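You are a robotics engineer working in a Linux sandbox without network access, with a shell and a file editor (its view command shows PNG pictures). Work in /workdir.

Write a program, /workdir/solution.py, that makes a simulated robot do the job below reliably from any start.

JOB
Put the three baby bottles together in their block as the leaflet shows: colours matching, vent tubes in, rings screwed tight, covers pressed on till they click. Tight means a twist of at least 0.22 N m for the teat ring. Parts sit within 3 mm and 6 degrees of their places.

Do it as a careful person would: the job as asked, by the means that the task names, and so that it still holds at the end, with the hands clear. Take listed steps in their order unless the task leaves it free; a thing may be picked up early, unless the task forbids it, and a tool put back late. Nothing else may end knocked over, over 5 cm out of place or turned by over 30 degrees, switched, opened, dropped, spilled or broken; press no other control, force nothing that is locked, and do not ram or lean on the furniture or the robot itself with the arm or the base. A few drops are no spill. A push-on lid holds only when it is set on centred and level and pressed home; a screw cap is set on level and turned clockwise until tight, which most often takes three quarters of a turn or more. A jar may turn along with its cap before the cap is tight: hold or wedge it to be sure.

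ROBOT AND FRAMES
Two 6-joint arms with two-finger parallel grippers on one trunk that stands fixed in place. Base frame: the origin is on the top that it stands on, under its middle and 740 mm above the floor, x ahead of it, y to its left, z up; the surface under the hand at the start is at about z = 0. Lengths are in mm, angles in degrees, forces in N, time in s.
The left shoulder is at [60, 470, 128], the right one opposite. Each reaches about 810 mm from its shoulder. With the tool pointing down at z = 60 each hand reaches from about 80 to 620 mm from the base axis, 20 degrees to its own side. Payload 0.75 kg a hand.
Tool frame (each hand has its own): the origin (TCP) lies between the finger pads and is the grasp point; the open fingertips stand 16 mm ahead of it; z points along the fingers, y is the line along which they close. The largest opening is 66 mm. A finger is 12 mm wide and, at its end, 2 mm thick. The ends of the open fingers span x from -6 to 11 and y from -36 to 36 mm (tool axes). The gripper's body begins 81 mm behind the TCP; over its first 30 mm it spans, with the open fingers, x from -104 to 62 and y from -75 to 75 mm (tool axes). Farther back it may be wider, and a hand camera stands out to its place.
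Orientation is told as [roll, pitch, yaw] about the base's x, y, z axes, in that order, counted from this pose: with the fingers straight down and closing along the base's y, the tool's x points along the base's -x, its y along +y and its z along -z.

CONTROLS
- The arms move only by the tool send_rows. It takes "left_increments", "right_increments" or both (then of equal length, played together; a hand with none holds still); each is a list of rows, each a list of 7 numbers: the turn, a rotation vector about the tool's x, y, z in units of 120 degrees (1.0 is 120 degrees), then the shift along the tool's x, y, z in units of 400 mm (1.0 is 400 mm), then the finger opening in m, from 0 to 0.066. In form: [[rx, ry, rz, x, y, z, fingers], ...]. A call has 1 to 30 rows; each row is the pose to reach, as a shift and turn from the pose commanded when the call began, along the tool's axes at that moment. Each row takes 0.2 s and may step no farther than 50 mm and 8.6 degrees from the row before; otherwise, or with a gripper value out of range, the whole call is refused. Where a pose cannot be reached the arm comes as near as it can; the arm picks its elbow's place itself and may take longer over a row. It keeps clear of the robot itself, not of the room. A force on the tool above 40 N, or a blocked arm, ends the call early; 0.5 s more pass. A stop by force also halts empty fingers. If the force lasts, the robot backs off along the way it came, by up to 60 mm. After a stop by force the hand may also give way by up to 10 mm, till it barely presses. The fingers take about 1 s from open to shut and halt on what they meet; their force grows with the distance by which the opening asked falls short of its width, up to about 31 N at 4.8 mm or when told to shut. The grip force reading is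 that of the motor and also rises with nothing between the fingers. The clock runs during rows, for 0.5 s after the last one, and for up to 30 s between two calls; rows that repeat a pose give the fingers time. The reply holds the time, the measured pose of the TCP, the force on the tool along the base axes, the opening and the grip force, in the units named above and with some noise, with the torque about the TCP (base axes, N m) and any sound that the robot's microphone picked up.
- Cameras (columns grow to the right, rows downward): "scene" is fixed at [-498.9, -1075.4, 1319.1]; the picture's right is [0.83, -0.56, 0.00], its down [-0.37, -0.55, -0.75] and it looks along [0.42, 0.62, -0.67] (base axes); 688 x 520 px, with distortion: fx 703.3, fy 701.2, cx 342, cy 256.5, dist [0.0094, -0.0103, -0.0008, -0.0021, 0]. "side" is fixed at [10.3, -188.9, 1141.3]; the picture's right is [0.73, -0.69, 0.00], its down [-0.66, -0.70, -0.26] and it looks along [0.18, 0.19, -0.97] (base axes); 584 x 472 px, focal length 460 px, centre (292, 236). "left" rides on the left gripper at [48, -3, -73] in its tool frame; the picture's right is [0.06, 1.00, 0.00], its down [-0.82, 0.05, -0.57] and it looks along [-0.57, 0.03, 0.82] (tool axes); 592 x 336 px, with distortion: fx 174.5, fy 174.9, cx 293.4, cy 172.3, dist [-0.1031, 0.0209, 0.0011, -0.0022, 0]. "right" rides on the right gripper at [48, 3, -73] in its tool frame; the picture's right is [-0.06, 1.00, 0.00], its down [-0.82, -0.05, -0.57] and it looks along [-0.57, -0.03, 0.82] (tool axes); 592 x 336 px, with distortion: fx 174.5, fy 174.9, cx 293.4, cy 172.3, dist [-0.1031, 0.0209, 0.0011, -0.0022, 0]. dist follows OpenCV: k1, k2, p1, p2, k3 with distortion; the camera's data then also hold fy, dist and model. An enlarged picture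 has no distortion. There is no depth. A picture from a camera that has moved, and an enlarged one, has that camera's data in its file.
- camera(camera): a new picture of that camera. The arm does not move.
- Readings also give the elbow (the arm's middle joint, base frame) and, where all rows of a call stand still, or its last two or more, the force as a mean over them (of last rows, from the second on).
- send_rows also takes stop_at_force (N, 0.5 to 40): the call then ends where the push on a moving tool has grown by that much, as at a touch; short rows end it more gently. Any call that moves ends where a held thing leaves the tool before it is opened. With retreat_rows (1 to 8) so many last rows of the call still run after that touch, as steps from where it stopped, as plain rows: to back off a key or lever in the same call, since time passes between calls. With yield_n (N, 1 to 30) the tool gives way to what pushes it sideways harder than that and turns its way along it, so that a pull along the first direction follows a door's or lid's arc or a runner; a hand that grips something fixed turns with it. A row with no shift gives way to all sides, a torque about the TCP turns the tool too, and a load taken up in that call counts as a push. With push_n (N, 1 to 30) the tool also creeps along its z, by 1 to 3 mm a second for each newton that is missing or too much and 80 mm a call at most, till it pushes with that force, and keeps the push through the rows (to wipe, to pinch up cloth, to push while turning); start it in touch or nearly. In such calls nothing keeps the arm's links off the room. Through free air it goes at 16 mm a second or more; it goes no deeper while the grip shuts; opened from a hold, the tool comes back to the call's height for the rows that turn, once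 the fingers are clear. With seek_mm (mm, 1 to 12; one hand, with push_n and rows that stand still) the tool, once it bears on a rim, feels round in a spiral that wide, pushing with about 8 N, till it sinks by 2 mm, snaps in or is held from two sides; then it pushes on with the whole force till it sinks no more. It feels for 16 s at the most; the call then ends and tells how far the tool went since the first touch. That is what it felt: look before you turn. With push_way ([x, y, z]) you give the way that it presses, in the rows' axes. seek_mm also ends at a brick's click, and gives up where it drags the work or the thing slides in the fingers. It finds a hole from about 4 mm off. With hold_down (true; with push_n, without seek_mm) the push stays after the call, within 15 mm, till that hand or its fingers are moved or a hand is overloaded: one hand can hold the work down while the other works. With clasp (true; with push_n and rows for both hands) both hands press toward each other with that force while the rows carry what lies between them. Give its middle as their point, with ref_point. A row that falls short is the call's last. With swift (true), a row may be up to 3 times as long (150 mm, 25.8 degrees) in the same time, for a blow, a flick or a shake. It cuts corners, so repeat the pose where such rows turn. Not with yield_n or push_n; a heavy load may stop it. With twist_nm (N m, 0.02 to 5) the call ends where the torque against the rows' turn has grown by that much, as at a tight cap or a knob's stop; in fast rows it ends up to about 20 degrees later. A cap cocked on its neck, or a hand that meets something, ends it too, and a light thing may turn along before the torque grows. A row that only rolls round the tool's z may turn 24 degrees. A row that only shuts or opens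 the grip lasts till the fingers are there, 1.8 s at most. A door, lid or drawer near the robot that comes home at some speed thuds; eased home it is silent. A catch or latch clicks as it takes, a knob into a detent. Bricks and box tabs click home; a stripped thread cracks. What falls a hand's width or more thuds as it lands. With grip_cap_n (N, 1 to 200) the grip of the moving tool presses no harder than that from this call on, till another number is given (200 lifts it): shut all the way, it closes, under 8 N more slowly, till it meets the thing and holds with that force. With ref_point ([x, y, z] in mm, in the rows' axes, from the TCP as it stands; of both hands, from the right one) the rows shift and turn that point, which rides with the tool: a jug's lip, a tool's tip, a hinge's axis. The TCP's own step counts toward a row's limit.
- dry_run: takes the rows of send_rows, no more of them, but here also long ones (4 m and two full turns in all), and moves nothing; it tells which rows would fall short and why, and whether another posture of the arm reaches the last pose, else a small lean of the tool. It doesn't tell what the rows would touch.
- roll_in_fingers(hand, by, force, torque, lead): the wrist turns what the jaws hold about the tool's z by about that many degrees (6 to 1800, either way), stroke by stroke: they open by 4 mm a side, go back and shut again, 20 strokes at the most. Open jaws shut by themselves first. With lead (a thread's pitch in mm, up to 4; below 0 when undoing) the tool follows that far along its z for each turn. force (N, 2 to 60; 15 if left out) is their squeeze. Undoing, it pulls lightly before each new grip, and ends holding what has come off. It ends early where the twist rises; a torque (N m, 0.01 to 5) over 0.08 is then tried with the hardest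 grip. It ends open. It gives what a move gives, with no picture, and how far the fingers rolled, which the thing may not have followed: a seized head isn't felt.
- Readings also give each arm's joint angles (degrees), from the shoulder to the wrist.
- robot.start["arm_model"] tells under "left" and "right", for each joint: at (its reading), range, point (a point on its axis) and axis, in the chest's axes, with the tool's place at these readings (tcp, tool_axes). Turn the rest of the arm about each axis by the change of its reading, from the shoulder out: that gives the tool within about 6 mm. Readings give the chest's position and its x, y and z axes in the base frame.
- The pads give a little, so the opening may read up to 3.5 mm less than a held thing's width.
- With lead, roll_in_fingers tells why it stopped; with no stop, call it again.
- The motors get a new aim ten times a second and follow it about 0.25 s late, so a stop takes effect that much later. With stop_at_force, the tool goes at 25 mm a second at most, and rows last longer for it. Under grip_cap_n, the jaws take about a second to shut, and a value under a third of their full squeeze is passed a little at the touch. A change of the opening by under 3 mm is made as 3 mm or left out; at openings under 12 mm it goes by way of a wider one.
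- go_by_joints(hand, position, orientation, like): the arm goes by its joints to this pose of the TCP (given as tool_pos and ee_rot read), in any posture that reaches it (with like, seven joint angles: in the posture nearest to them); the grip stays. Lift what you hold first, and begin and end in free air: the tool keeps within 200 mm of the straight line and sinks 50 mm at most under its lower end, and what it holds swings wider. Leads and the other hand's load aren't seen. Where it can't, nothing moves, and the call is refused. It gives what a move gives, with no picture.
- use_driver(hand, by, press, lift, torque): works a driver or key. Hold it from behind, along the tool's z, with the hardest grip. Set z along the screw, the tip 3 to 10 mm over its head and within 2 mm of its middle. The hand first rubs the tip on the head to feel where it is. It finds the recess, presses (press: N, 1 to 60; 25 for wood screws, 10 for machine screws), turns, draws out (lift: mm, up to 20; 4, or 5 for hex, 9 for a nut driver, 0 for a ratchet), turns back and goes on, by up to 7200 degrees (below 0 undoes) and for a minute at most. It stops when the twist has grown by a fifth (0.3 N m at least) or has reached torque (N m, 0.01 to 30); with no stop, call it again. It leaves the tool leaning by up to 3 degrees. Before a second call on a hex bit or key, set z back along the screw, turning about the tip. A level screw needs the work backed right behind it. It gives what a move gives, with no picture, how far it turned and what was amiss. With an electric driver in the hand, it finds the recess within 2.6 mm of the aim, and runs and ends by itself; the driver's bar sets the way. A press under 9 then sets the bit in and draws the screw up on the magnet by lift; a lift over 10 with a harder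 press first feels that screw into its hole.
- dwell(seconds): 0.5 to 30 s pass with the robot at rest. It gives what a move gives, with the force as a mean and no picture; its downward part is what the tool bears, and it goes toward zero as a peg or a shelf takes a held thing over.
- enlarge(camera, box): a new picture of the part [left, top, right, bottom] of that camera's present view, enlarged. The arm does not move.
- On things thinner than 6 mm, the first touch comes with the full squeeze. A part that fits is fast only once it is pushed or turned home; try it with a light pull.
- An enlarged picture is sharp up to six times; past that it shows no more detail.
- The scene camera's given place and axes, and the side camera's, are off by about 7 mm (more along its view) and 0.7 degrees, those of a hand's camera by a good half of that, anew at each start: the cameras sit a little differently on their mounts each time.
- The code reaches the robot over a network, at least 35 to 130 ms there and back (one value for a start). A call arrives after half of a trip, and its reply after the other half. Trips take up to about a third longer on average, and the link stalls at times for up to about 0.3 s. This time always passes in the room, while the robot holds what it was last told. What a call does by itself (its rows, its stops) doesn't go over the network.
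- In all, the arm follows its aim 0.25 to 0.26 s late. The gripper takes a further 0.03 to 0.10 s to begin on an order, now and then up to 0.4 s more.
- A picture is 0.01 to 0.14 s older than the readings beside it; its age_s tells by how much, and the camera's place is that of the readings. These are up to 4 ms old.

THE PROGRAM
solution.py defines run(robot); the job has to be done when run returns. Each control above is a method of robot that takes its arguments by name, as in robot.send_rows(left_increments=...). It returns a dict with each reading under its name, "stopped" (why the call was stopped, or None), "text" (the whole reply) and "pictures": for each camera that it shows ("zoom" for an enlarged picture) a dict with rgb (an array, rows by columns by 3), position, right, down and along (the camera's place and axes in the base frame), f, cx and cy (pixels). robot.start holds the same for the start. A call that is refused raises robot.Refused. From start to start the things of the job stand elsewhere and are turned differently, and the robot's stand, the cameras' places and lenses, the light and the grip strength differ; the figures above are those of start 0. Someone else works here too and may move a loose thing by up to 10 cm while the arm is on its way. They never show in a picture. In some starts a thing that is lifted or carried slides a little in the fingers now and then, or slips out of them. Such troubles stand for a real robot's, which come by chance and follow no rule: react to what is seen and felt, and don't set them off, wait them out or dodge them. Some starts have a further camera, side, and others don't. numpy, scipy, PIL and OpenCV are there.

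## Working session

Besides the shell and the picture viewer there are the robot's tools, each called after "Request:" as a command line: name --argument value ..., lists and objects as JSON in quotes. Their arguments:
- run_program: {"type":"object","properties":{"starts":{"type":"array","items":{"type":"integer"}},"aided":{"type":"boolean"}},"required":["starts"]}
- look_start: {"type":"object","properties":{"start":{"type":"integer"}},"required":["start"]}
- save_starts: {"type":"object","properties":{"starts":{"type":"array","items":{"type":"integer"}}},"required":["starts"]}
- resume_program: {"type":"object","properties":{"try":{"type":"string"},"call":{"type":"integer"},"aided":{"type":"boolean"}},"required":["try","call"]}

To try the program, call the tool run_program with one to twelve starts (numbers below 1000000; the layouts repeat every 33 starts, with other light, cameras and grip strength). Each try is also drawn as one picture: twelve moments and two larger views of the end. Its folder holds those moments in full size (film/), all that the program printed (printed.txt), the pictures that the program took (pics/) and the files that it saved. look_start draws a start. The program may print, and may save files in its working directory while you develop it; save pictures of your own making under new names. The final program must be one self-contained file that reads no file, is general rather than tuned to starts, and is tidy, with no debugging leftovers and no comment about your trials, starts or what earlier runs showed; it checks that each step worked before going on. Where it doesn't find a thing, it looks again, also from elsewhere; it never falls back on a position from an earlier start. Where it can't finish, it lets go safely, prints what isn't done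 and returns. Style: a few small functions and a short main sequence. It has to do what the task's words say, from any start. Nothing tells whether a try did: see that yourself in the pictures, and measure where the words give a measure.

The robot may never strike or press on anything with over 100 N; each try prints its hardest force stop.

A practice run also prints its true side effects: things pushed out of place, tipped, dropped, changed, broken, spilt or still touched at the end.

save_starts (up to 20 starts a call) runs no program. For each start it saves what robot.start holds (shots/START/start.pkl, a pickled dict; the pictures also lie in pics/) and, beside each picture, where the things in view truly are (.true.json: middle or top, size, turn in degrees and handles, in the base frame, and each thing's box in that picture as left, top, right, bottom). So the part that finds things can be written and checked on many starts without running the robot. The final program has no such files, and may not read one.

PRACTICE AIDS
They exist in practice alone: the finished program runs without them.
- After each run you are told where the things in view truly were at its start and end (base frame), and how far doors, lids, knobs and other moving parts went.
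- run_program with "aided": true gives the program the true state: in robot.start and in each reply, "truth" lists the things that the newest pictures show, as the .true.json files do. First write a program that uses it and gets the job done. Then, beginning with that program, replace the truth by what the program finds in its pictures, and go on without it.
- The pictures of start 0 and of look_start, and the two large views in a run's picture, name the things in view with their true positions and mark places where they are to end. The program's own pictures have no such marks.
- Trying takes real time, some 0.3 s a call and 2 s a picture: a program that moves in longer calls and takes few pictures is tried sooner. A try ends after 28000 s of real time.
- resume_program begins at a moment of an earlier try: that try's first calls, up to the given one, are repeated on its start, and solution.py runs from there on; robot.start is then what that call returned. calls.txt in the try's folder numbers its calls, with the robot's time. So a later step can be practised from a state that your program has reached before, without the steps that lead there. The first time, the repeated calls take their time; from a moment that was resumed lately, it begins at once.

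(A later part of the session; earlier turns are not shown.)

```bash
cd /workdir; cat src/60_skills.py
```

```text
# ---------------------------------------------------------------- picking and placing

class Hold:
    """A way to hold a part: the fingertips' height on it, its width there, the opening before and the squeeze."""

    def __init__(self, tips, width, opening, squeeze, leans=range(-60, 61, 10)):
        self.width, self.opening, self.squeeze = width, opening, squeeze
        self.grips = np.array([grip(tips, lean) for lean in leans])


ACROSS, UPSIDE_DOWN = (-110, -90, -70, 70, 90, 110), (-150, -135, -120, 120, 135, 150)
HOLDS = dict(bottle=[Hold(96, 37, 58, 200, range(-30, 61, 10))],
             tube=[Hold(77.5, 14, 27, 18)] + [Hold(z, 7.6, 24, 18, ACROSS) for z in (12, 30, 48)],
             ring=[Hold(4, 49.5, 66, 200), Hold(6, 49.5, 66, 200, (-110, -90, 90, 110))],
             cover=[Hold(14, 48, 66, 16), Hold(18, 48, 66, 16, UPSIDE_DOWN)])
# How a part goes onto its seat: the seat's height in the holder, the height on the part of what has to line up,
# the heights over the seat at which the hand pauses to look, and the steps down: each with the height that
# is aimed at and the height above which a rim has stopped the part.
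SEATS = dict(bottle=(8, 0, (50, 28), [(18.5, 20.5), (13.5, 15.3), (-1.5, 5)]),
             tube=(41.5, 70.5, (90, 2.2), []),
             ring=(105.5, 0, (45, 15), [(5.7, 7.6), (1.2, 3.3), (-1.5, 3.3)]),
             cover=(11, 0, (60, 14), [(2, 5), (-1, 5)]))
ON_TABLE = (50, 9), [(-2, np.inf)]
NEARBY = np.mgrid[-5:5.1:.5, -5:5.1:.5, :1].reshape(3, -1).T
PEEKS = np.vstack([0 * UP] + [circle(radius, z, 8) for radius in (35, 60) for z in (0, 25)])


def sight(scene, arm, thing):
    """Looks at a thing that the hand works on, and makes sure that it shows."""
    scene.look(arm)
    if not thing.seen:
        scene.doubt(thing)
        raise Trouble('a %s is not where it was' % thing.kind)


def check_load(scene, arm):
    """Makes sure that the held part is still there, and sees how it sits in the fingers."""
    if arm.gap < 3:
        raise Trouble('a %s has slipped' % arm.held.kind)
    scene.shake(arm.held, .3)
    return scene.look(arm)


def near(arm, T):
    off = step_between(arm.tool.pose(), T)
    return norm(off[:3]) < 7 and norm(off[3:]) < 2.5


def reach_for(scene, arm, thing, tool, opening):
    """Brings the open fingers round a thing, to a tool pose that keeps to it as its estimate improves."""
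    before = thing.pose()
    target = lambda back: like(before, thing.pose()) @ inv(before) @ tool @ pose(-back * UP)
    arm.opening = opening
    scene.go(arm, target(HOVER))
    sight(scene, arm, thing)
    if not near(arm, target(HOVER)):
        arm.glide(target(HOVER))
        sight(scene, arm, thing)
    others = scene.obstacles(thing)
    if clearance(arm, arm.joints(np.array([target(back) for back in (30, 12, 0)])), others, opening)[0].min() < 0:
        raise Trouble('a %s is hemmed in' % thing.kind)
    arm.glide(target(22))
    sight(scene, arm, thing)
    arm.home_in(target(0), PINCH, 2.2)


def pick(scene, arm, thing, hold, tool, lift):
    reach_for(scene, arm, thing, tool, hold.opening)
    thing.handled = True
    arm.shut(hold.squeeze)
    if not hold.width - 4.5 < arm.gap < hold.width + 2.5:
        scene.shake(thing, 2)
        scene.doubt(thing)
        raise Trouble('the fingers missed a %s' % thing.kind)
    scene.grasp(arm, thing)
    arm.heard = ''
    arm.glide(shifted(arm.tool.pose(), lift))
    check_load(scene, arm)


def peek(scene, arm, view, holder, spot):
    """Looks at a spot on the holder, from a little aside if the load hides it in this view."""
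    load, now = arm.held, arm.tool.pose()
    rims = circle(27, 0, 16) + spot - PEEKS[:, None]
    shown = [sample(view.open, view.project(rim)) * ~blocks_view(load.kind, load.pose(), rim, view.eye) for rim in rims]
    q = arm.joints(shifted(now, [PEEKS / 2, PEEKS]))
    room = clearance(arm, q, scene.obstacles(), arm.gap, load)[0].min(0)
    best = np.argmin(strain(q[1]) + crowding(room) + norm(PEEKS) / 40 - 10 * np.mean(shown, 1))
    if best:
        arm.glide(shifted(now, PEEKS[best]))
    for thing in scene.things:
        if holder in (thing, thing.parent) and thing.kind != 'bottle':
            scene.shake(thing, 6 if thing.kind == 'tube' else 1.5)
    check_load(scene, arm)
    if scene.block.shown > .18 and not (holder.seen or scene.block.seen):
        sight(scene, arm, scene.block)


def hop(arm, T, point, height):
    """Lifts the load a little, and lowers it slowly to this height over a tool pose."""
    levels = np.r_[np.arange(arm.miss(T, point)[2] + 1.9, height, -2.5), height]
    path = [shifted(arm.tool.pose(), 1.9 * UP)] * 2 + [shifted(T, z * UP) for z in (levels[0], *levels)]
    arm.follow(arm.joints(np.array(path)), True)


def feel_down(scene, arm, T, point, steps, lead):
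    """Lowers the load to a tool pose in steps. Where a rim stops it, it hops on to where the seat most likely is."""
    odds, drift = bell(norm(NEARBY), 1.8), 0 * UP
    for height, limit in steps:
        for _ in range(arm.held.patience):
            aside = NEARBY[np.argmax(odds)] + lead
            hop(arm, shifted(T, aside - drift), point, height)
            landed, above = arm.miss(T, point) * LEVEL, arm.miss(T, point)[2]
            drift += .25 * (landed - aside)
            apart = norm(NEARBY + lead - landed)
            if above < limit:
                break
            odds *= 1 - .8 * bell(apart, 1.2)
            check_level(scene, arm)
        else:
            arm.held.patience += 4
            raise Trouble('a %s does not go onto its seat' % arm.held.kind)
        odds, lead = odds * bell(apart, 2.5), 0 * UP


def check_level(scene, arm):
    check_load(scene, arm)
    if tilt(arm.held.pose()) > 5.5:
        raise Trouble('a %s has tipped in the fingers' % arm.held.kind)


def flange_lead(scene, holder):
    """The shift that centres a ring over the flange of a tube that lies askew on the neck of this bottle."""
    offsets = [(carry(tube.pose(), 70.5 * UP) - carry(holder.pose(), 112 * UP)) * LEVEL
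               for tube in scene.parts('tube') if holder and tube.parent is holder]
    return sum((offset * ramp(norm(offset), 0, 2.5) for offset in offsets), 0 * UP)


def put(scene, arm, holder, seat, tool):
    """Sets the held part down on a seat in the holder's frame, or on the table, and lets go."""
    thing = arm.held
    mate, (high, low), steps = SEATS[thing.kind][1:] if holder else (MIDDLE[thing.kind], *ON_TABLE)
    goal = lambda: holder.pose() @ seat if holder else seat
    target = lambda height: shifted(like(thing.pose(), goal()) @ inv(thing.local), height * UP)
    point = lambda: carry(thing.local, mate * UP)
    scene.go(arm, shifted(tool, high * UP))
    view = check_load(scene, arm)
    if holder:
        peek(scene, arm, view, holder, carry(goal(), mate * UP))
    if tilt(inv(tool) @ target(0)) > 14:
        raise Trouble('a %s has turned in the fingers' % thing.kind)
    if not near(arm, target(high)):
        arm.glide(target(high))
    arm.glide(target(low))
    check_load(scene, arm)
    arm.home_in(target(low), point(), 1.5 if steps else 1.1)
    feel_down(scene, arm, target(0), point(), steps, flange_lead(scene, holder))
    if holder and steps:
        check_level(scene, arm)
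    let_go(scene, arm, holder)
    sight(scene, arm, thing)


def let_go(scene, arm, holder=None):
    """Opens the fingers and draws them back."""
    if arm.held:
        scene.release(arm, holder)
    arm.open_to(min(arm.gap + 16, OPEN))
    arm.glide(arm.tool.pose() @ pose(-HOVER * UP))


class Errand:
    """Taking one part to a seat: in one grasp, or else with a stop on the table."""
    STOPOVER = 9

    def __init__(self, scene, thing, holder):
        self.scene, self.thing, self.holder = scene, thing, holder
        x = scene.pocket(thing.colour) if holder is scene.block else 0
        self.seat, self.holds = pose((x, 0, SEATS[thing.kind][0])), HOLDS[thing.kind]
        self.goal, self.obstacles = holder.pose() @ self.seat, scene.obstacles(thing)
        self.rise = SEATS[thing.kind][2][0] * UP
        self.lift = self.rise if thing.parent else way_out(thing.kind, thing.pose(), self.obstacles)

    def costs(self, T, lift):
        """The cost of meeting the part at T, for each arm and grip."""
        return np.array([np.concatenate([visits(arm, T, hold.grips, lift, hold.opening, self.obstacles)[0].min(1)
                                         for hold in self.holds]) for arm in self.scene.arms])

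    def first(self):
        return self.costs(self.thing.pose(), self.lift)

    def last(self):
        return self.costs(self.goal, self.rise)

    def on_table(self, lean):
        """Poses of the part at this tilt on free spots of the table."""
        rests = spin(2, np.arange(0, 360, 60 if lean else 360)) @ resting(self.thing.kind, lean)
        return [shifted(rest, spot) for spot in free_spots(self.obstacles, 6 if lean else 12) for rest in rests]

    def stopovers(self):
        """Poses on the table: each with the costs of meeting the part there and of taking it on from there."""
        kind, lean = self.thing.kind, tilt(self.thing.pose())
        poses = self.on_table(RESTS[kind][1]) if kind == 'tube' or lean > 45 else []
        poses += self.on_table(0) if kind != 'tube' and lean < 140 else []
        there = [self.costs(T, ON_TABLE[0][0] * UP) for T in poses]
        return [(T, costs, (costs + self.last).min() + self.STOPOVER) for T, costs in zip(poses, there)]

    def fetch(self):
        """Picks the part up with the arm and grasp that make the whole errand easiest, and returns that arm."""
        total = self.first + self.last
        if total.min() > self.first.min() + self.last.min() + self.STOPOVER:
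            total = np.min([total] + [self.first + costs + rest for _, costs, rest in self.stopovers], 0)
        total = np.minimum(total, self.first + 99)
        if not np.isfinite(total.min()):
            self.scene.doubt(self.thing)
            raise Trouble('a %s cannot be grasped' % self.thing.kind)
        side, index = np.unravel_index(np.argmin(total), total.shape)
        arm, (hold, chosen) = self.scene.arms[side], [(hold, g) for hold in self.holds for g in hold.grips][index]
        costs, tools = visits(arm, self.thing.pose(), chosen[None], self.lift, hold.opening, self.obstacles)
        self.thing.holder, self.thing.seat = self.holder, self.seat
        pick(self.scene, arm, self.thing, hold, tools[0, np.argmin(costs)], self.lift)
        return arm

    def deliver(self, arm, aside=False):
        """Puts the held part on its seat if this grasp allows it, else aside on the table."""
        def option(holder, seat, T, lift, rest):
            costs, tools = visits(arm, T, inv(self.thing.local)[None], lift, arm.gap + 16, self.obstacles)
            costs = costs[0] + (np.nan_to_num(arm.joints(tools[0])[:, 5] - arm.q[5]) / 200) ** 2
            return costs.min() + rest, holder, seat, tools[0, np.argmin(costs)]

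        options = [option(self.holder, self.seat, self.goal, self.rise, np.inf if aside else 0)]
        if options[0][0] > 2 * self.STOPOVER:
            options += [option(None, T, T, ON_TABLE[0][0] * UP, min(rest, 99)) for T, _, rest in self.stopovers]
        for lean in (60, 40, 20, 0):
            if not np.isfinite([option[0] for option in options]).any():
                options += [option(None, T, T, ON_TABLE[0][0] * UP, 0) for T in self.on_table(lean)]
        cost, *where = min(options, key=lambda option: option[0])
        if not np.isfinite(cost):
            raise Trouble('there is nowhere to put a %s' % self.thing.kind)
        put(self.scene, arm, *where)

    def done(self):
        """Whether the part sits squarely on its seat."""
        thing, mate = self.thing, SEATS[self.thing.kind][1] * UP
        if thing.parent is not self.holder or thing.turned:
            return thing.parent is self.holder
        off = inv(self.seat) @ thing.local
        if (carry(off, mate) - mate)[2] > (6.5 if thing.kind == 'ring' else 4.5) or tilt(off) > 5:
            return False
        if thing.kind in ('bottle', 'tube'):
            self.scene.settle(thing, self.seat, .6 if thing.kind == 'bottle' else 20)
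        return norm((thing.local - self.seat)[:2, 3]) < (3.2 if thing.kind == 'tube' else 4)


def install(scene, thing, holder):
    """Takes a part to its seat on the holder."""
    for _ in range(4):
        errand = Errand(scene, thing, holder)
        if errand.done():
            return
        errand.deliver(next((arm for arm in scene.arms if arm.held is thing), None) or errand.fetch())
    raise Trouble('a %s does not sit right' % thing.kind)


# ---------------------------------------------------------------- screwing and pressing

TIGHT_HEIGHT, FULL_TURN, SEATED_TWIST = 100.5, 640, .2
# The strokes that tighten a ring: the twist (N m) that ends each, and the push aside (N) that wedges the bottle.
# The twist starts well above the 0.22 N m of a tight ring, and comes down as long as the bottle turns along.
FIRM_STROKES = [(.4, 0), (.4, 8), (.4, -8), (.33, 8), (.33, -8), (.26, 8), (.26, -8), (.26, 0), (.26, 8), (.26, -8)]


def check_square(thing):
    if thing.perched() and tilt(thing.local) > 8:
        raise Trouble('a %s sits askew' % thing.kind)


def stroke_for(scene, ring):
    """The arm, grip, first tool pose and angle of the longest clockwise stroke on a ring."""
    options = []
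    for arm, lean in itertools.product(scene.arms, (0, -8, 8, -16, 16, -26, 26)):
        held = grip(14.5, lean, (.5, 0, 13))
        costs, tools = (a[0, ::-1] for a in visits(arm, aligned(ring.pose(), UP), held[None], 0 * UP, 58,
                                                   scene.obstacles(ring)))
        q = arm.joints(tools)
        onward = (costs < 30) & np.roll(costs < 30, -1) & (np.abs(np.roll(q, -1, 0) - q).max(1) < 30)
        steps = [np.argmin(np.r_[np.roll(onward, -i), False]) for i in range(len(q))]
        first = np.argmax(steps)
        if steps[first] >= 4:
            merit = min(steps[first], 20) - abs(lean) - np.median(np.roll(costs, -first)[:steps[first]])
            options.append((merit - arm.parked, arm, held, tools[first], 10 * steps[first]))
    if not options:
        raise Trouble('a ring is out of reach')
    return max(options, key=lambda option: option[0])[1:]


def swing(T, held, angle, pace):
    """Tool poses that turn clockwise from T about the axis of what the tool grips."""
    return T @ inv(held) @ spin(2, -np.linspace(0, angle, int(angle / pace) + 2)) @ held


def grip_ledge(arm):
    """Shuts the fingers on the narrow upper part of a ring, so that their tips stand just over its wide part."""
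    for _ in range(5):
        arm.shut(200)
        if 39 < arm.gap < 45.5:
            return
        T = shifted(arm.tool.pose(), (3.5 if arm.gap > 42 else -3.5) * UP)
        arm.open_to(58)
        arm.glide(T)
    raise Trouble('the fingers missed a ring')


def stroke(arm, held, angle, twist=None, aside=0):
    """Turns a ring once, pushing its bottle into the pocket, and goes back. Tells whether it resisted the twist."""
    grip_ledge(arm)
    start, (force, pace) = arm.tool.pose(), (34, 2) if twist else (18, 7)
    arm.press(force)
    path = joints_for(swing(frames(arm.q)[6], held, angle, pace))
    if aside:
        arm.press(force, path[:1], aside)
    stopped = arm.press(force, path, aside, **(dict(twist_nm=twist) if twist else {}))
    arm.press(0)
    arm.open_to(58)
    start[2, 3] = arm.tool.place()[2] + .5
    arm.fly(arm.joints(swing(start, held, 0 if stopped and twist else angle, 20)[::-1]))
    arm.home_in(start, PINCH, 1.6)
    return 'torque' in (stopped or '')


def screw(scene, ring):
    """Turns a ring down its thread, and on till it has twice withstood more than the twist of a tight one."""
    if not ring.turned:
        scene.settle(ring, ring.seat, 1)
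    arm, held, tool, span = stroke_for(scene, ring)
    reach_for(scene, arm, ring, tool, 58)
    check_square(ring)
    while ring.turned < FULL_TURN:
        angle = min(span, FULL_TURN - ring.turned)
        ring.turned += angle
        stroke(arm, held, angle)
    for _ in range(10):
        if stroke(arm, held, min(span, 50), SEATED_TWIST):
            break
    withstood = 0
    for twist, aside in FIRM_STROKES:
        withstood += withstood < 2 and stroke(arm, held, 36, twist, aside)
    scene.expect(ring, ring.parent, like(ring.local, pose(TIGHT_HEIGHT * UP)), [.7, .7, 2.5, 2, 2, 1])
    let_go(scene, arm)
    sight(scene, arm, ring)
    if withstood < 2 or ring.local[2, 3] > TIGHT_HEIGHT + 4 or tilt(ring.local) > 5:
        raise Trouble('a ring is not tight')
    scene.settle(ring, pose(TIGHT_HEIGHT * UP), .4)


def click_on(scene, cover):
    """Presses on a cover with the shut fingertips, harder and harder, till it clicks."""
    grips = np.array([grip(53, lean, (3.2, 0, FINGERTIP)) for lean in range(-30, 31, 10)])
    options = [(*visits(arm, cover.pose(), grips, 0 * UP, 0, scene.obstacles(cover)), arm) for arm in scene.arms]
    costs, tools, arm = min(options, key=lambda option: option[0].min() + 2 * option[2].parked)
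    clicked = lambda: any('snap' in each.heard for each in scene.arms)
    reach_for(scene, arm, cover, tools[np.unravel_index(np.argmin(costs), costs.shape)], 0)
    check_square(cover)
    arm.follow(arm.line(shifted(arm.tool.pose(), -10 * UP), 2.5), True)
    for force in (16, 25, 34):
        if not clicked():
            arm.press(force)
    arm.press(0)
    let_go(scene, arm)
    scene.shake(cover, 1)
    sight(scene, arm, cover)
    if not clicked():
        raise Trouble('a cover does not click on')
    scene.settle(cover, cover.seat, .4)
```

```bash
cd /workdir; cat src/70_main.py; cat src/40_plan.py
```

```text
# ---------------------------------------------------------------- the job

HOLDERS = dict(bottle='block', tube='bottle', ring='bottle', cover='ring')
FASTENINGS = dict(ring=screw, cover=click_on)


def choose(scene, kind):
    """The part of this kind to do next, and its holder: the one that has been begun, or else the easiest."""
    parts = [part for part in scene.parts(kind) if not part.fitted]
    for part in parts:
        if part.handled:
            return part, part.holder
    taken = [part.holder for part in scene.parts(kind) if part.fitted]
    holders = [scene.block] * 3 if kind == 'bottle' else [h for h in scene.parts(HOLDERS[kind]) if h not in taken]
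    errands = [Errand(scene, part, holder) for part, holder in zip(parts, holders)]
    costs = np.array([[min((a.first + b.last).min(), 30) for b in errands] for a in errands])
    each = range(len(parts))
    orders = [each] if kind in ('bottle', 'ring') else itertools.permutations(each)
    order = min(orders, key=lambda order: costs[each, order].sum())
    first = np.argmin(costs[each, order])
    return parts[first], holders[order[first]]


def fit_next(scene, kind):
    locate(scene)
    part, holder = choose(scene, kind)
    install(scene, part, holder)
    if kind in FASTENINGS:
        FASTENINGS[kind](scene, part)
    part.fitted = True
    for arm in scene.arms:
        arm.heard = ''


def recover(scene):
    """Gets the hands clear after a step has failed, and notes what has slipped out of them."""
    for arm in scene.arms:
        if arm.held and arm.gap < 3:
            scene.lose(arm.held)
            arm.held = None
        if not arm.parked:
            with contextlib.suppress(Trouble):
                arm.press(0)
                if arm.held:
                    arm.glide(shifted(arm.tool.pose(), 30 * UP))
                else:
                    let_go(scene, arm)


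def withdraw(scene):
    """Sets down what a hand still holds, and takes both hands out of the way."""
    for arm in scene.arms:
        with contextlib.suppress(Trouble):
            if arm.held:
                Errand(scene, arm.held, arm.held.holder).deliver(arm, aside=True)
        with contextlib.suppress(Trouble):
            if not arm.parked:
                scene.park(arm)


def insist(scene, kind):
    """Fits one more part of a kind, in several tries if need be, and now and then with a fresh grasp."""
    for tries_left in range(11, -1, -1):
        try:
            return fit_next(scene, kind)
        except Trouble as trouble:
            recover(scene)
            if isinstance(trouble, Missing) or not tries_left:
                raise
            if tries_left % 4 == 0:
                withdraw(scene)


def run(robot):
    scene = Scene(robot)
    try:
        for kind in ('bottle', 'tube', 'ring', 'cover'):
            for _ in COLOURS:
                insist(scene, kind)
    except Trouble as trouble:
        print('Stopped, because %s.' % trouble)
        print('Not fitted:', ', '.join(part.colour + ' ' + part.kind for part in scene.things[3:] if not part.fitted))
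    withdraw(scene)


# ---------------------------------------------------------------- keeping clear

# Round bodies, as cylinders: radius, bottom, top.
BODIES = dict(bottle=[(27, 0, 95), (19, 95, 112)], tube=[(4, 0, 70), (18, 70.5, 73), (7, 73, 85)],
              ring=[(25, 0, 12), (22, 12, 18), (15, 18, 33), (6, 33, 50)], cover=[(25, 0, 49)],
              mast=[(48, 0, 45), (34, 45, 800)], shoulder=[(100, -128, -119), (60, -119, 40)])
# Balls that fill the hand: x, y, z in the tool frame and the radius. A finger's y counts from its pad.
FINGER_BALLS = np.array([(.5, 1.5, 13, 3), (6, 1.5, 13, 3), (-1.5, 3.5, 3, 5), (6.5, 3.5, 3, 5), (-4, 6, -10, 8),
                         (6, 6, -10, 8), (-10, 11, -30, 14), (9, 11, -30, 14), (-14, 8, -58, 18), (9, 8, -58, 18)])
HAND_BALLS = np.array([(0, 0, -190, 42), (0, 0, -140, 40), (0, 0, -96, 32), (-50, 0, -105, 24), (50, 0, -82, 18),
                       (0, 52, -96, 28), (0, -52, -96, 28), (-92, 0, -110, 35)])
# Balls in the tool frame, mirrored in y, out of which the controller keeps the middle of the arm's foot.
KEEP_OUT, FOOT = np.array([(8, 33, 7, 126), (0, 35, -78, 166), (-140, 14, -120, 120)]), (0, 0, -96)
LOWEST, HIGHEST = np.array([(-150, -95, 18, -125, 14, -170), (150, 67, 160, 125, 121, 170)])
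CLUTTER_X, CLUTTER_Z = 635, 165


def distance(kind, T, points):
    """How far these points lie outside a thing of this kind at this pose."""
    local = lambda frame: frame[:3, :3].T @ (points - frame[:3, 3]).T
    beyond = [np.abs(local(T @ box @ pose(z / 2 * UP))) - [[x], [y], [z / 2]] for box, x, y, z in BOXES.get(kind, [])]
    if kind in BODIES:
        x, y, z = local(T)
        off_axis = np.sqrt(x * x + y * y)
        beyond = [np.array([off_axis - radius, np.maximum(low - z, z - top)]) for radius, low, top in BODIES[kind]]
    return np.min([norm(np.maximum(d, 0).T) + np.minimum(d.max(0), 0) for d in beyond], 0)


@functools.cache
def extent(kind):
    """The corners of boxes that enclose a thing."""
    boxes = BOXES.get(kind) or [(pose(low * UP), radius, radius, top - low) for radius, low, top in BODIES[kind]]
    return np.vstack([carry(box, corners(*size)) for box, *size in boxes])


def surface(kind):
    """Points spread over a round part."""
    return np.vstack([circle(radius, z, 8 if radius > 10 else 2) for radius, low, top in BODIES[kind]
                      for z in np.linspace(low, top, int(top - low) // 24 + 2)])


def room_for(points, obstacles, horizon=70):
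    """How far each point is from the nearest obstacle. What may stand at the far edge only counts a little."""
    flat = points.reshape(-1, 3)
    x, y, z = flat.T.copy()
    far = np.maximum(CLUTTER_X - x, z - CLUTTER_Z)
    room = np.maximum(far, 6 + far / 25)
    for kind, T in obstacles:
        box = carry(T, extent(kind))
        low, high = box.min(0) - horizon, box.max(0) + horizon
        near = np.flatnonzero((x > low[0]) & (x < high[0]) & (y > low[1]) & (y < high[1]) & (z < high[2]))
        if len(near):
            room[near] = np.minimum(room[near], distance(kind, T, flat[near]))
    return room.reshape(points.shape[:-1])


def clearance(arm, q, obstacles, opening, load=None):
    """For an array of joint angles: the arm's least distance to anything, and its least height."""
    chain = [arm.shoulder.local @ T for T in frames(q + arm.linkage.error(arm.linkage.load))]
    finger = FINGER_BALLS + (0, opening / 2, 0, 0)
    balls = np.vstack([HAND_BALLS, finger, finger * (1, -1, 1, 1)])
    if load:
        balls = np.vstack([balls, np.pad(carry(load.local, surface(load.kind)), ((0, 0), (0, 1)))])
    hand = carry(chain[6], balls[:, :3])
    links = np.concatenate([carry(chain[1], [(0, 0, z) for z in (120, 180, 240, 300)]),
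                            carry(chain[2], [(x, 0, 0) for x in (0, 50, 100, 150, 200)])], -2)
    points, radii = np.concatenate([hand, links], -2), np.r_[balls[:, 3], np.full(9, 36)]
    own = norm(hand[..., 4:8, None, :] - links[..., None, :, :]) - balls[4:8, 3:] - 20
    kept = [norm(carry(frames(q)[6], KEEP_OUT[:, :3] * (1, y, 1)) - FOOT) - KEEP_OUT[:, 3] + 5 for y in (1, -1)]
    room = [(room_for(points, obstacles) - radii).min(-1), own.min((-1, -2)), np.min(kept, (0, -1))]
    return np.min(room, 0), (points[..., 2] - radii).min(-1)


def strain(q):
    """How awkward these joint angles are; infinite beyond the joints' ranges."""
    cost = ((q[..., 3] / 70) ** 2 + (q[..., 5] / 200) ** 2 + (np.maximum(42 - q[..., 2], 0) / 14) ** 2
            + (np.maximum(40 - q[..., 4], 0) / 16) ** 2)
    return np.where(((q > LOWEST) & (q < HIGHEST)).all(-1), cost, np.inf)


def crowding(room, wanted=14):
    """What it costs to have only this much room; infinite at a touch."""
    return np.where(room > 1, 8 * (np.maximum(wanted - room, 0) / wanted) ** 2, np.inf)


def sweep_cost(arm, tools, obstacles, opening):
    """The cost of each sequence (first axis) of tool poses."""
    q = arm.joints(tools)
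    cost = strain(q).max(0) + np.where(np.abs(np.diff(q, axis=0)).sum(0).max(-1) < 90, 0, np.inf)
    for barred in arm.barred:
        cost[(np.abs(q - barred).max(-1) < 12).any(0)] = np.inf
    fine = np.isfinite(cost)
    if fine.any():
        room, height = clearance(arm, q[:, fine], obstacles, opening)
        cost[fine] += crowding(room.min(0)) + crowding(height.min(0) + .5, 3)
    return cost


def route(arm, goal, obstacles, ceiling):
    """Joint angles on the way to a tool pose: up, across above the ceiling, and down."""
    def stops(T):
        inward = unit((arm.origin - T)[:3, 3] * LEVEL)
        moves = [dz * UP + dr * inward for dz in (0, 45, 90, 140, 200, 270) for dr in (0, 50, 130, -60) if dz or not dr]
        q = arm.joints(shifted(T, moves))
        return q[np.isfinite(strain(q))]

    def leg(start, end, over):
        q = np.linspace(*np.broadcast_arrays(start, end), 14 if over else 7)
        room, height = clearance(arm, q, obstacles, arm.gap, arm.held)
        travel = np.diff(frames(q)[6][..., :3, 3], axis=0)
        low = np.maximum(ceiling - height, 0).mean(0) * np.maximum(norm(travel[..., :2]).sum(0) - 25, 0)
        tight = (np.maximum(25 - room, 0) ** 2).mean(0) + 300 * np.maximum(2 - room, 0).max(0)
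        return norm(travel).sum(0) + 3 * tight + low / 4 + 300 * np.maximum(-height, 0).max(0), room.min(0)

    end = arm.joints(goal)
    if not np.isfinite(end).all():
        raise Trouble('a pose is out of reach')
    ups, downs = np.vstack([arm.q, stops(arm.tool.pose())]), np.vstack([end, stops(goal)])
    costs = leg(arm.q, ups, False)[0][:, None] + leg(downs, end, False)[0]
    across, room = leg(ups[:, None], downs, True)
    i, j = np.unravel_index(np.argmin(costs + across), costs.shape)
    if room[i, j] < min(0, leg(arm.q, arm.q, False)[1] - 2):
        arm.barred.append(end)
        raise Trouble('there is no free way')
    return [ups[i], downs[j], end]


# ---------------------------------------------------------------- choosing grasps and vantage points

TURNS = spin(2, np.arange(0, 360, 10))
PINCH, FINGERTIP, HOVER = np.array([2.5, 0, 10]), 15.9, 60


def vantage(arm, point, heading, height, obstacles):
    """The cost and pose of a tool that points at a spot from this height, best from near this heading."""
    lean = np.array([0, 12, 24, 36, 48])
    back = shifted(np.eye(4), -np.outer(height / np.cos(lean * DEG), UP))
    tools = pose(point) @ spin(2, heading) @ TURNS @ (spin(1, -lean) @ DOWN @ back)[:, None]
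    off = np.abs((np.arange(0, 360, 10) + 180) % 360 - 180)
    cost = sweep_cost(arm, np.array([tools, shifted(tools, -15 * UP)]), obstacles, OPEN)
    cost += (off / 25) ** 2 + ((lean[:, None] - 18) / 18) ** 2
    best = np.unravel_index(np.argmin(cost), cost.shape)
    return cost[best], tools[best]


def grip(tips, lean, pinch=PINCH):
    """The tool's pose in a part's frame, leaning by this much, with its fingertips at this height of the part."""
    height = tips + (FINGERTIP - pinch[2]) * np.cos(lean * DEG) + 5 * abs(np.sin(lean * DEG)) * (abs(lean) < 70)
    return pose(height * UP) @ spin(1, lean) @ DOWN @ pose(np.negative(pinch))


def visits(arm, T, grips, lift, opening, obstacles):
    """Costs and tool poses for every grip and every turn about a part at T.

    The empty hand comes and goes along its fingers, the full hand by the shift `lift`.
    """
    upward = T[2, :2]
    tools = T @ spin(2, np.arctan2(upward[1], upward[0]) / DEG) @ TURNS @ grips[:, None]
    sweep = [shifted(tools, -back * tools[..., :3, 2]) for back in (HOVER, HOVER / 2, 12)]
    sweep += [shifted(tools, part * lift) for part in (0, .5, 1)]
    askew = 12 * tools[..., 2, 1] ** 2 + (np.arccos(np.clip(-tools[..., 2, 2], -1, 1)) / DEG / 35) ** 2
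    blind = (np.maximum(grips[:, 2:3, 0] - .34, 0) / .33) ** 2
    return sweep_cost(arm, np.array(sweep), obstacles, opening) + askew + blind, tools


def way_out(kind, T, obstacles):
    """A short and steep shift that takes a loose part, top first, to where it can be raised freely."""
    ways = unit(np.vstack([UP, circle(1, 1, 24), circle(1, .5, 24), circle(1, .2, 24)]))
    ways = ways[ways[:, :2] @ T[:2, 2] > -.1]
    shifts, parts = np.vstack([length * ways for length in (55, 85, 115)]), np.linspace(.12, 1, 16)[:, None, None]
    swept = carry(T, surface(kind)) + np.vstack([parts * shifts, shifts + 80 * parts * UP])[:, :, None]
    room = room_for(swept, obstacles)
    room = np.minimum(room[:16].min((0, 2)), 4) + np.minimum(room[16:].min((0, 2)), 10)
    return shifts[np.argmax(room + 2 * unit(shifts)[:, 2] - norm(shifts) / 40)]


def free_spots(obstacles, count):
    """Roomy places on the table before the robot, well apart."""
    spots = np.mgrid[110:460:20, -360:361:20, 25:26].reshape(3, -1).T.astype(float)
    room = np.minimum(room_for(spots, obstacles, 90), 90)
    merit = np.where(room > 50, room - np.abs(spots[:, 1]) / 6, -np.inf)
    for _ in range(count):
        if np.isfinite(merit.max()):
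            spot = spots[np.argmax(merit)]
            merit[norm(spots - spot) < 70] = -np.inf
            yield spot * LEVEL
```

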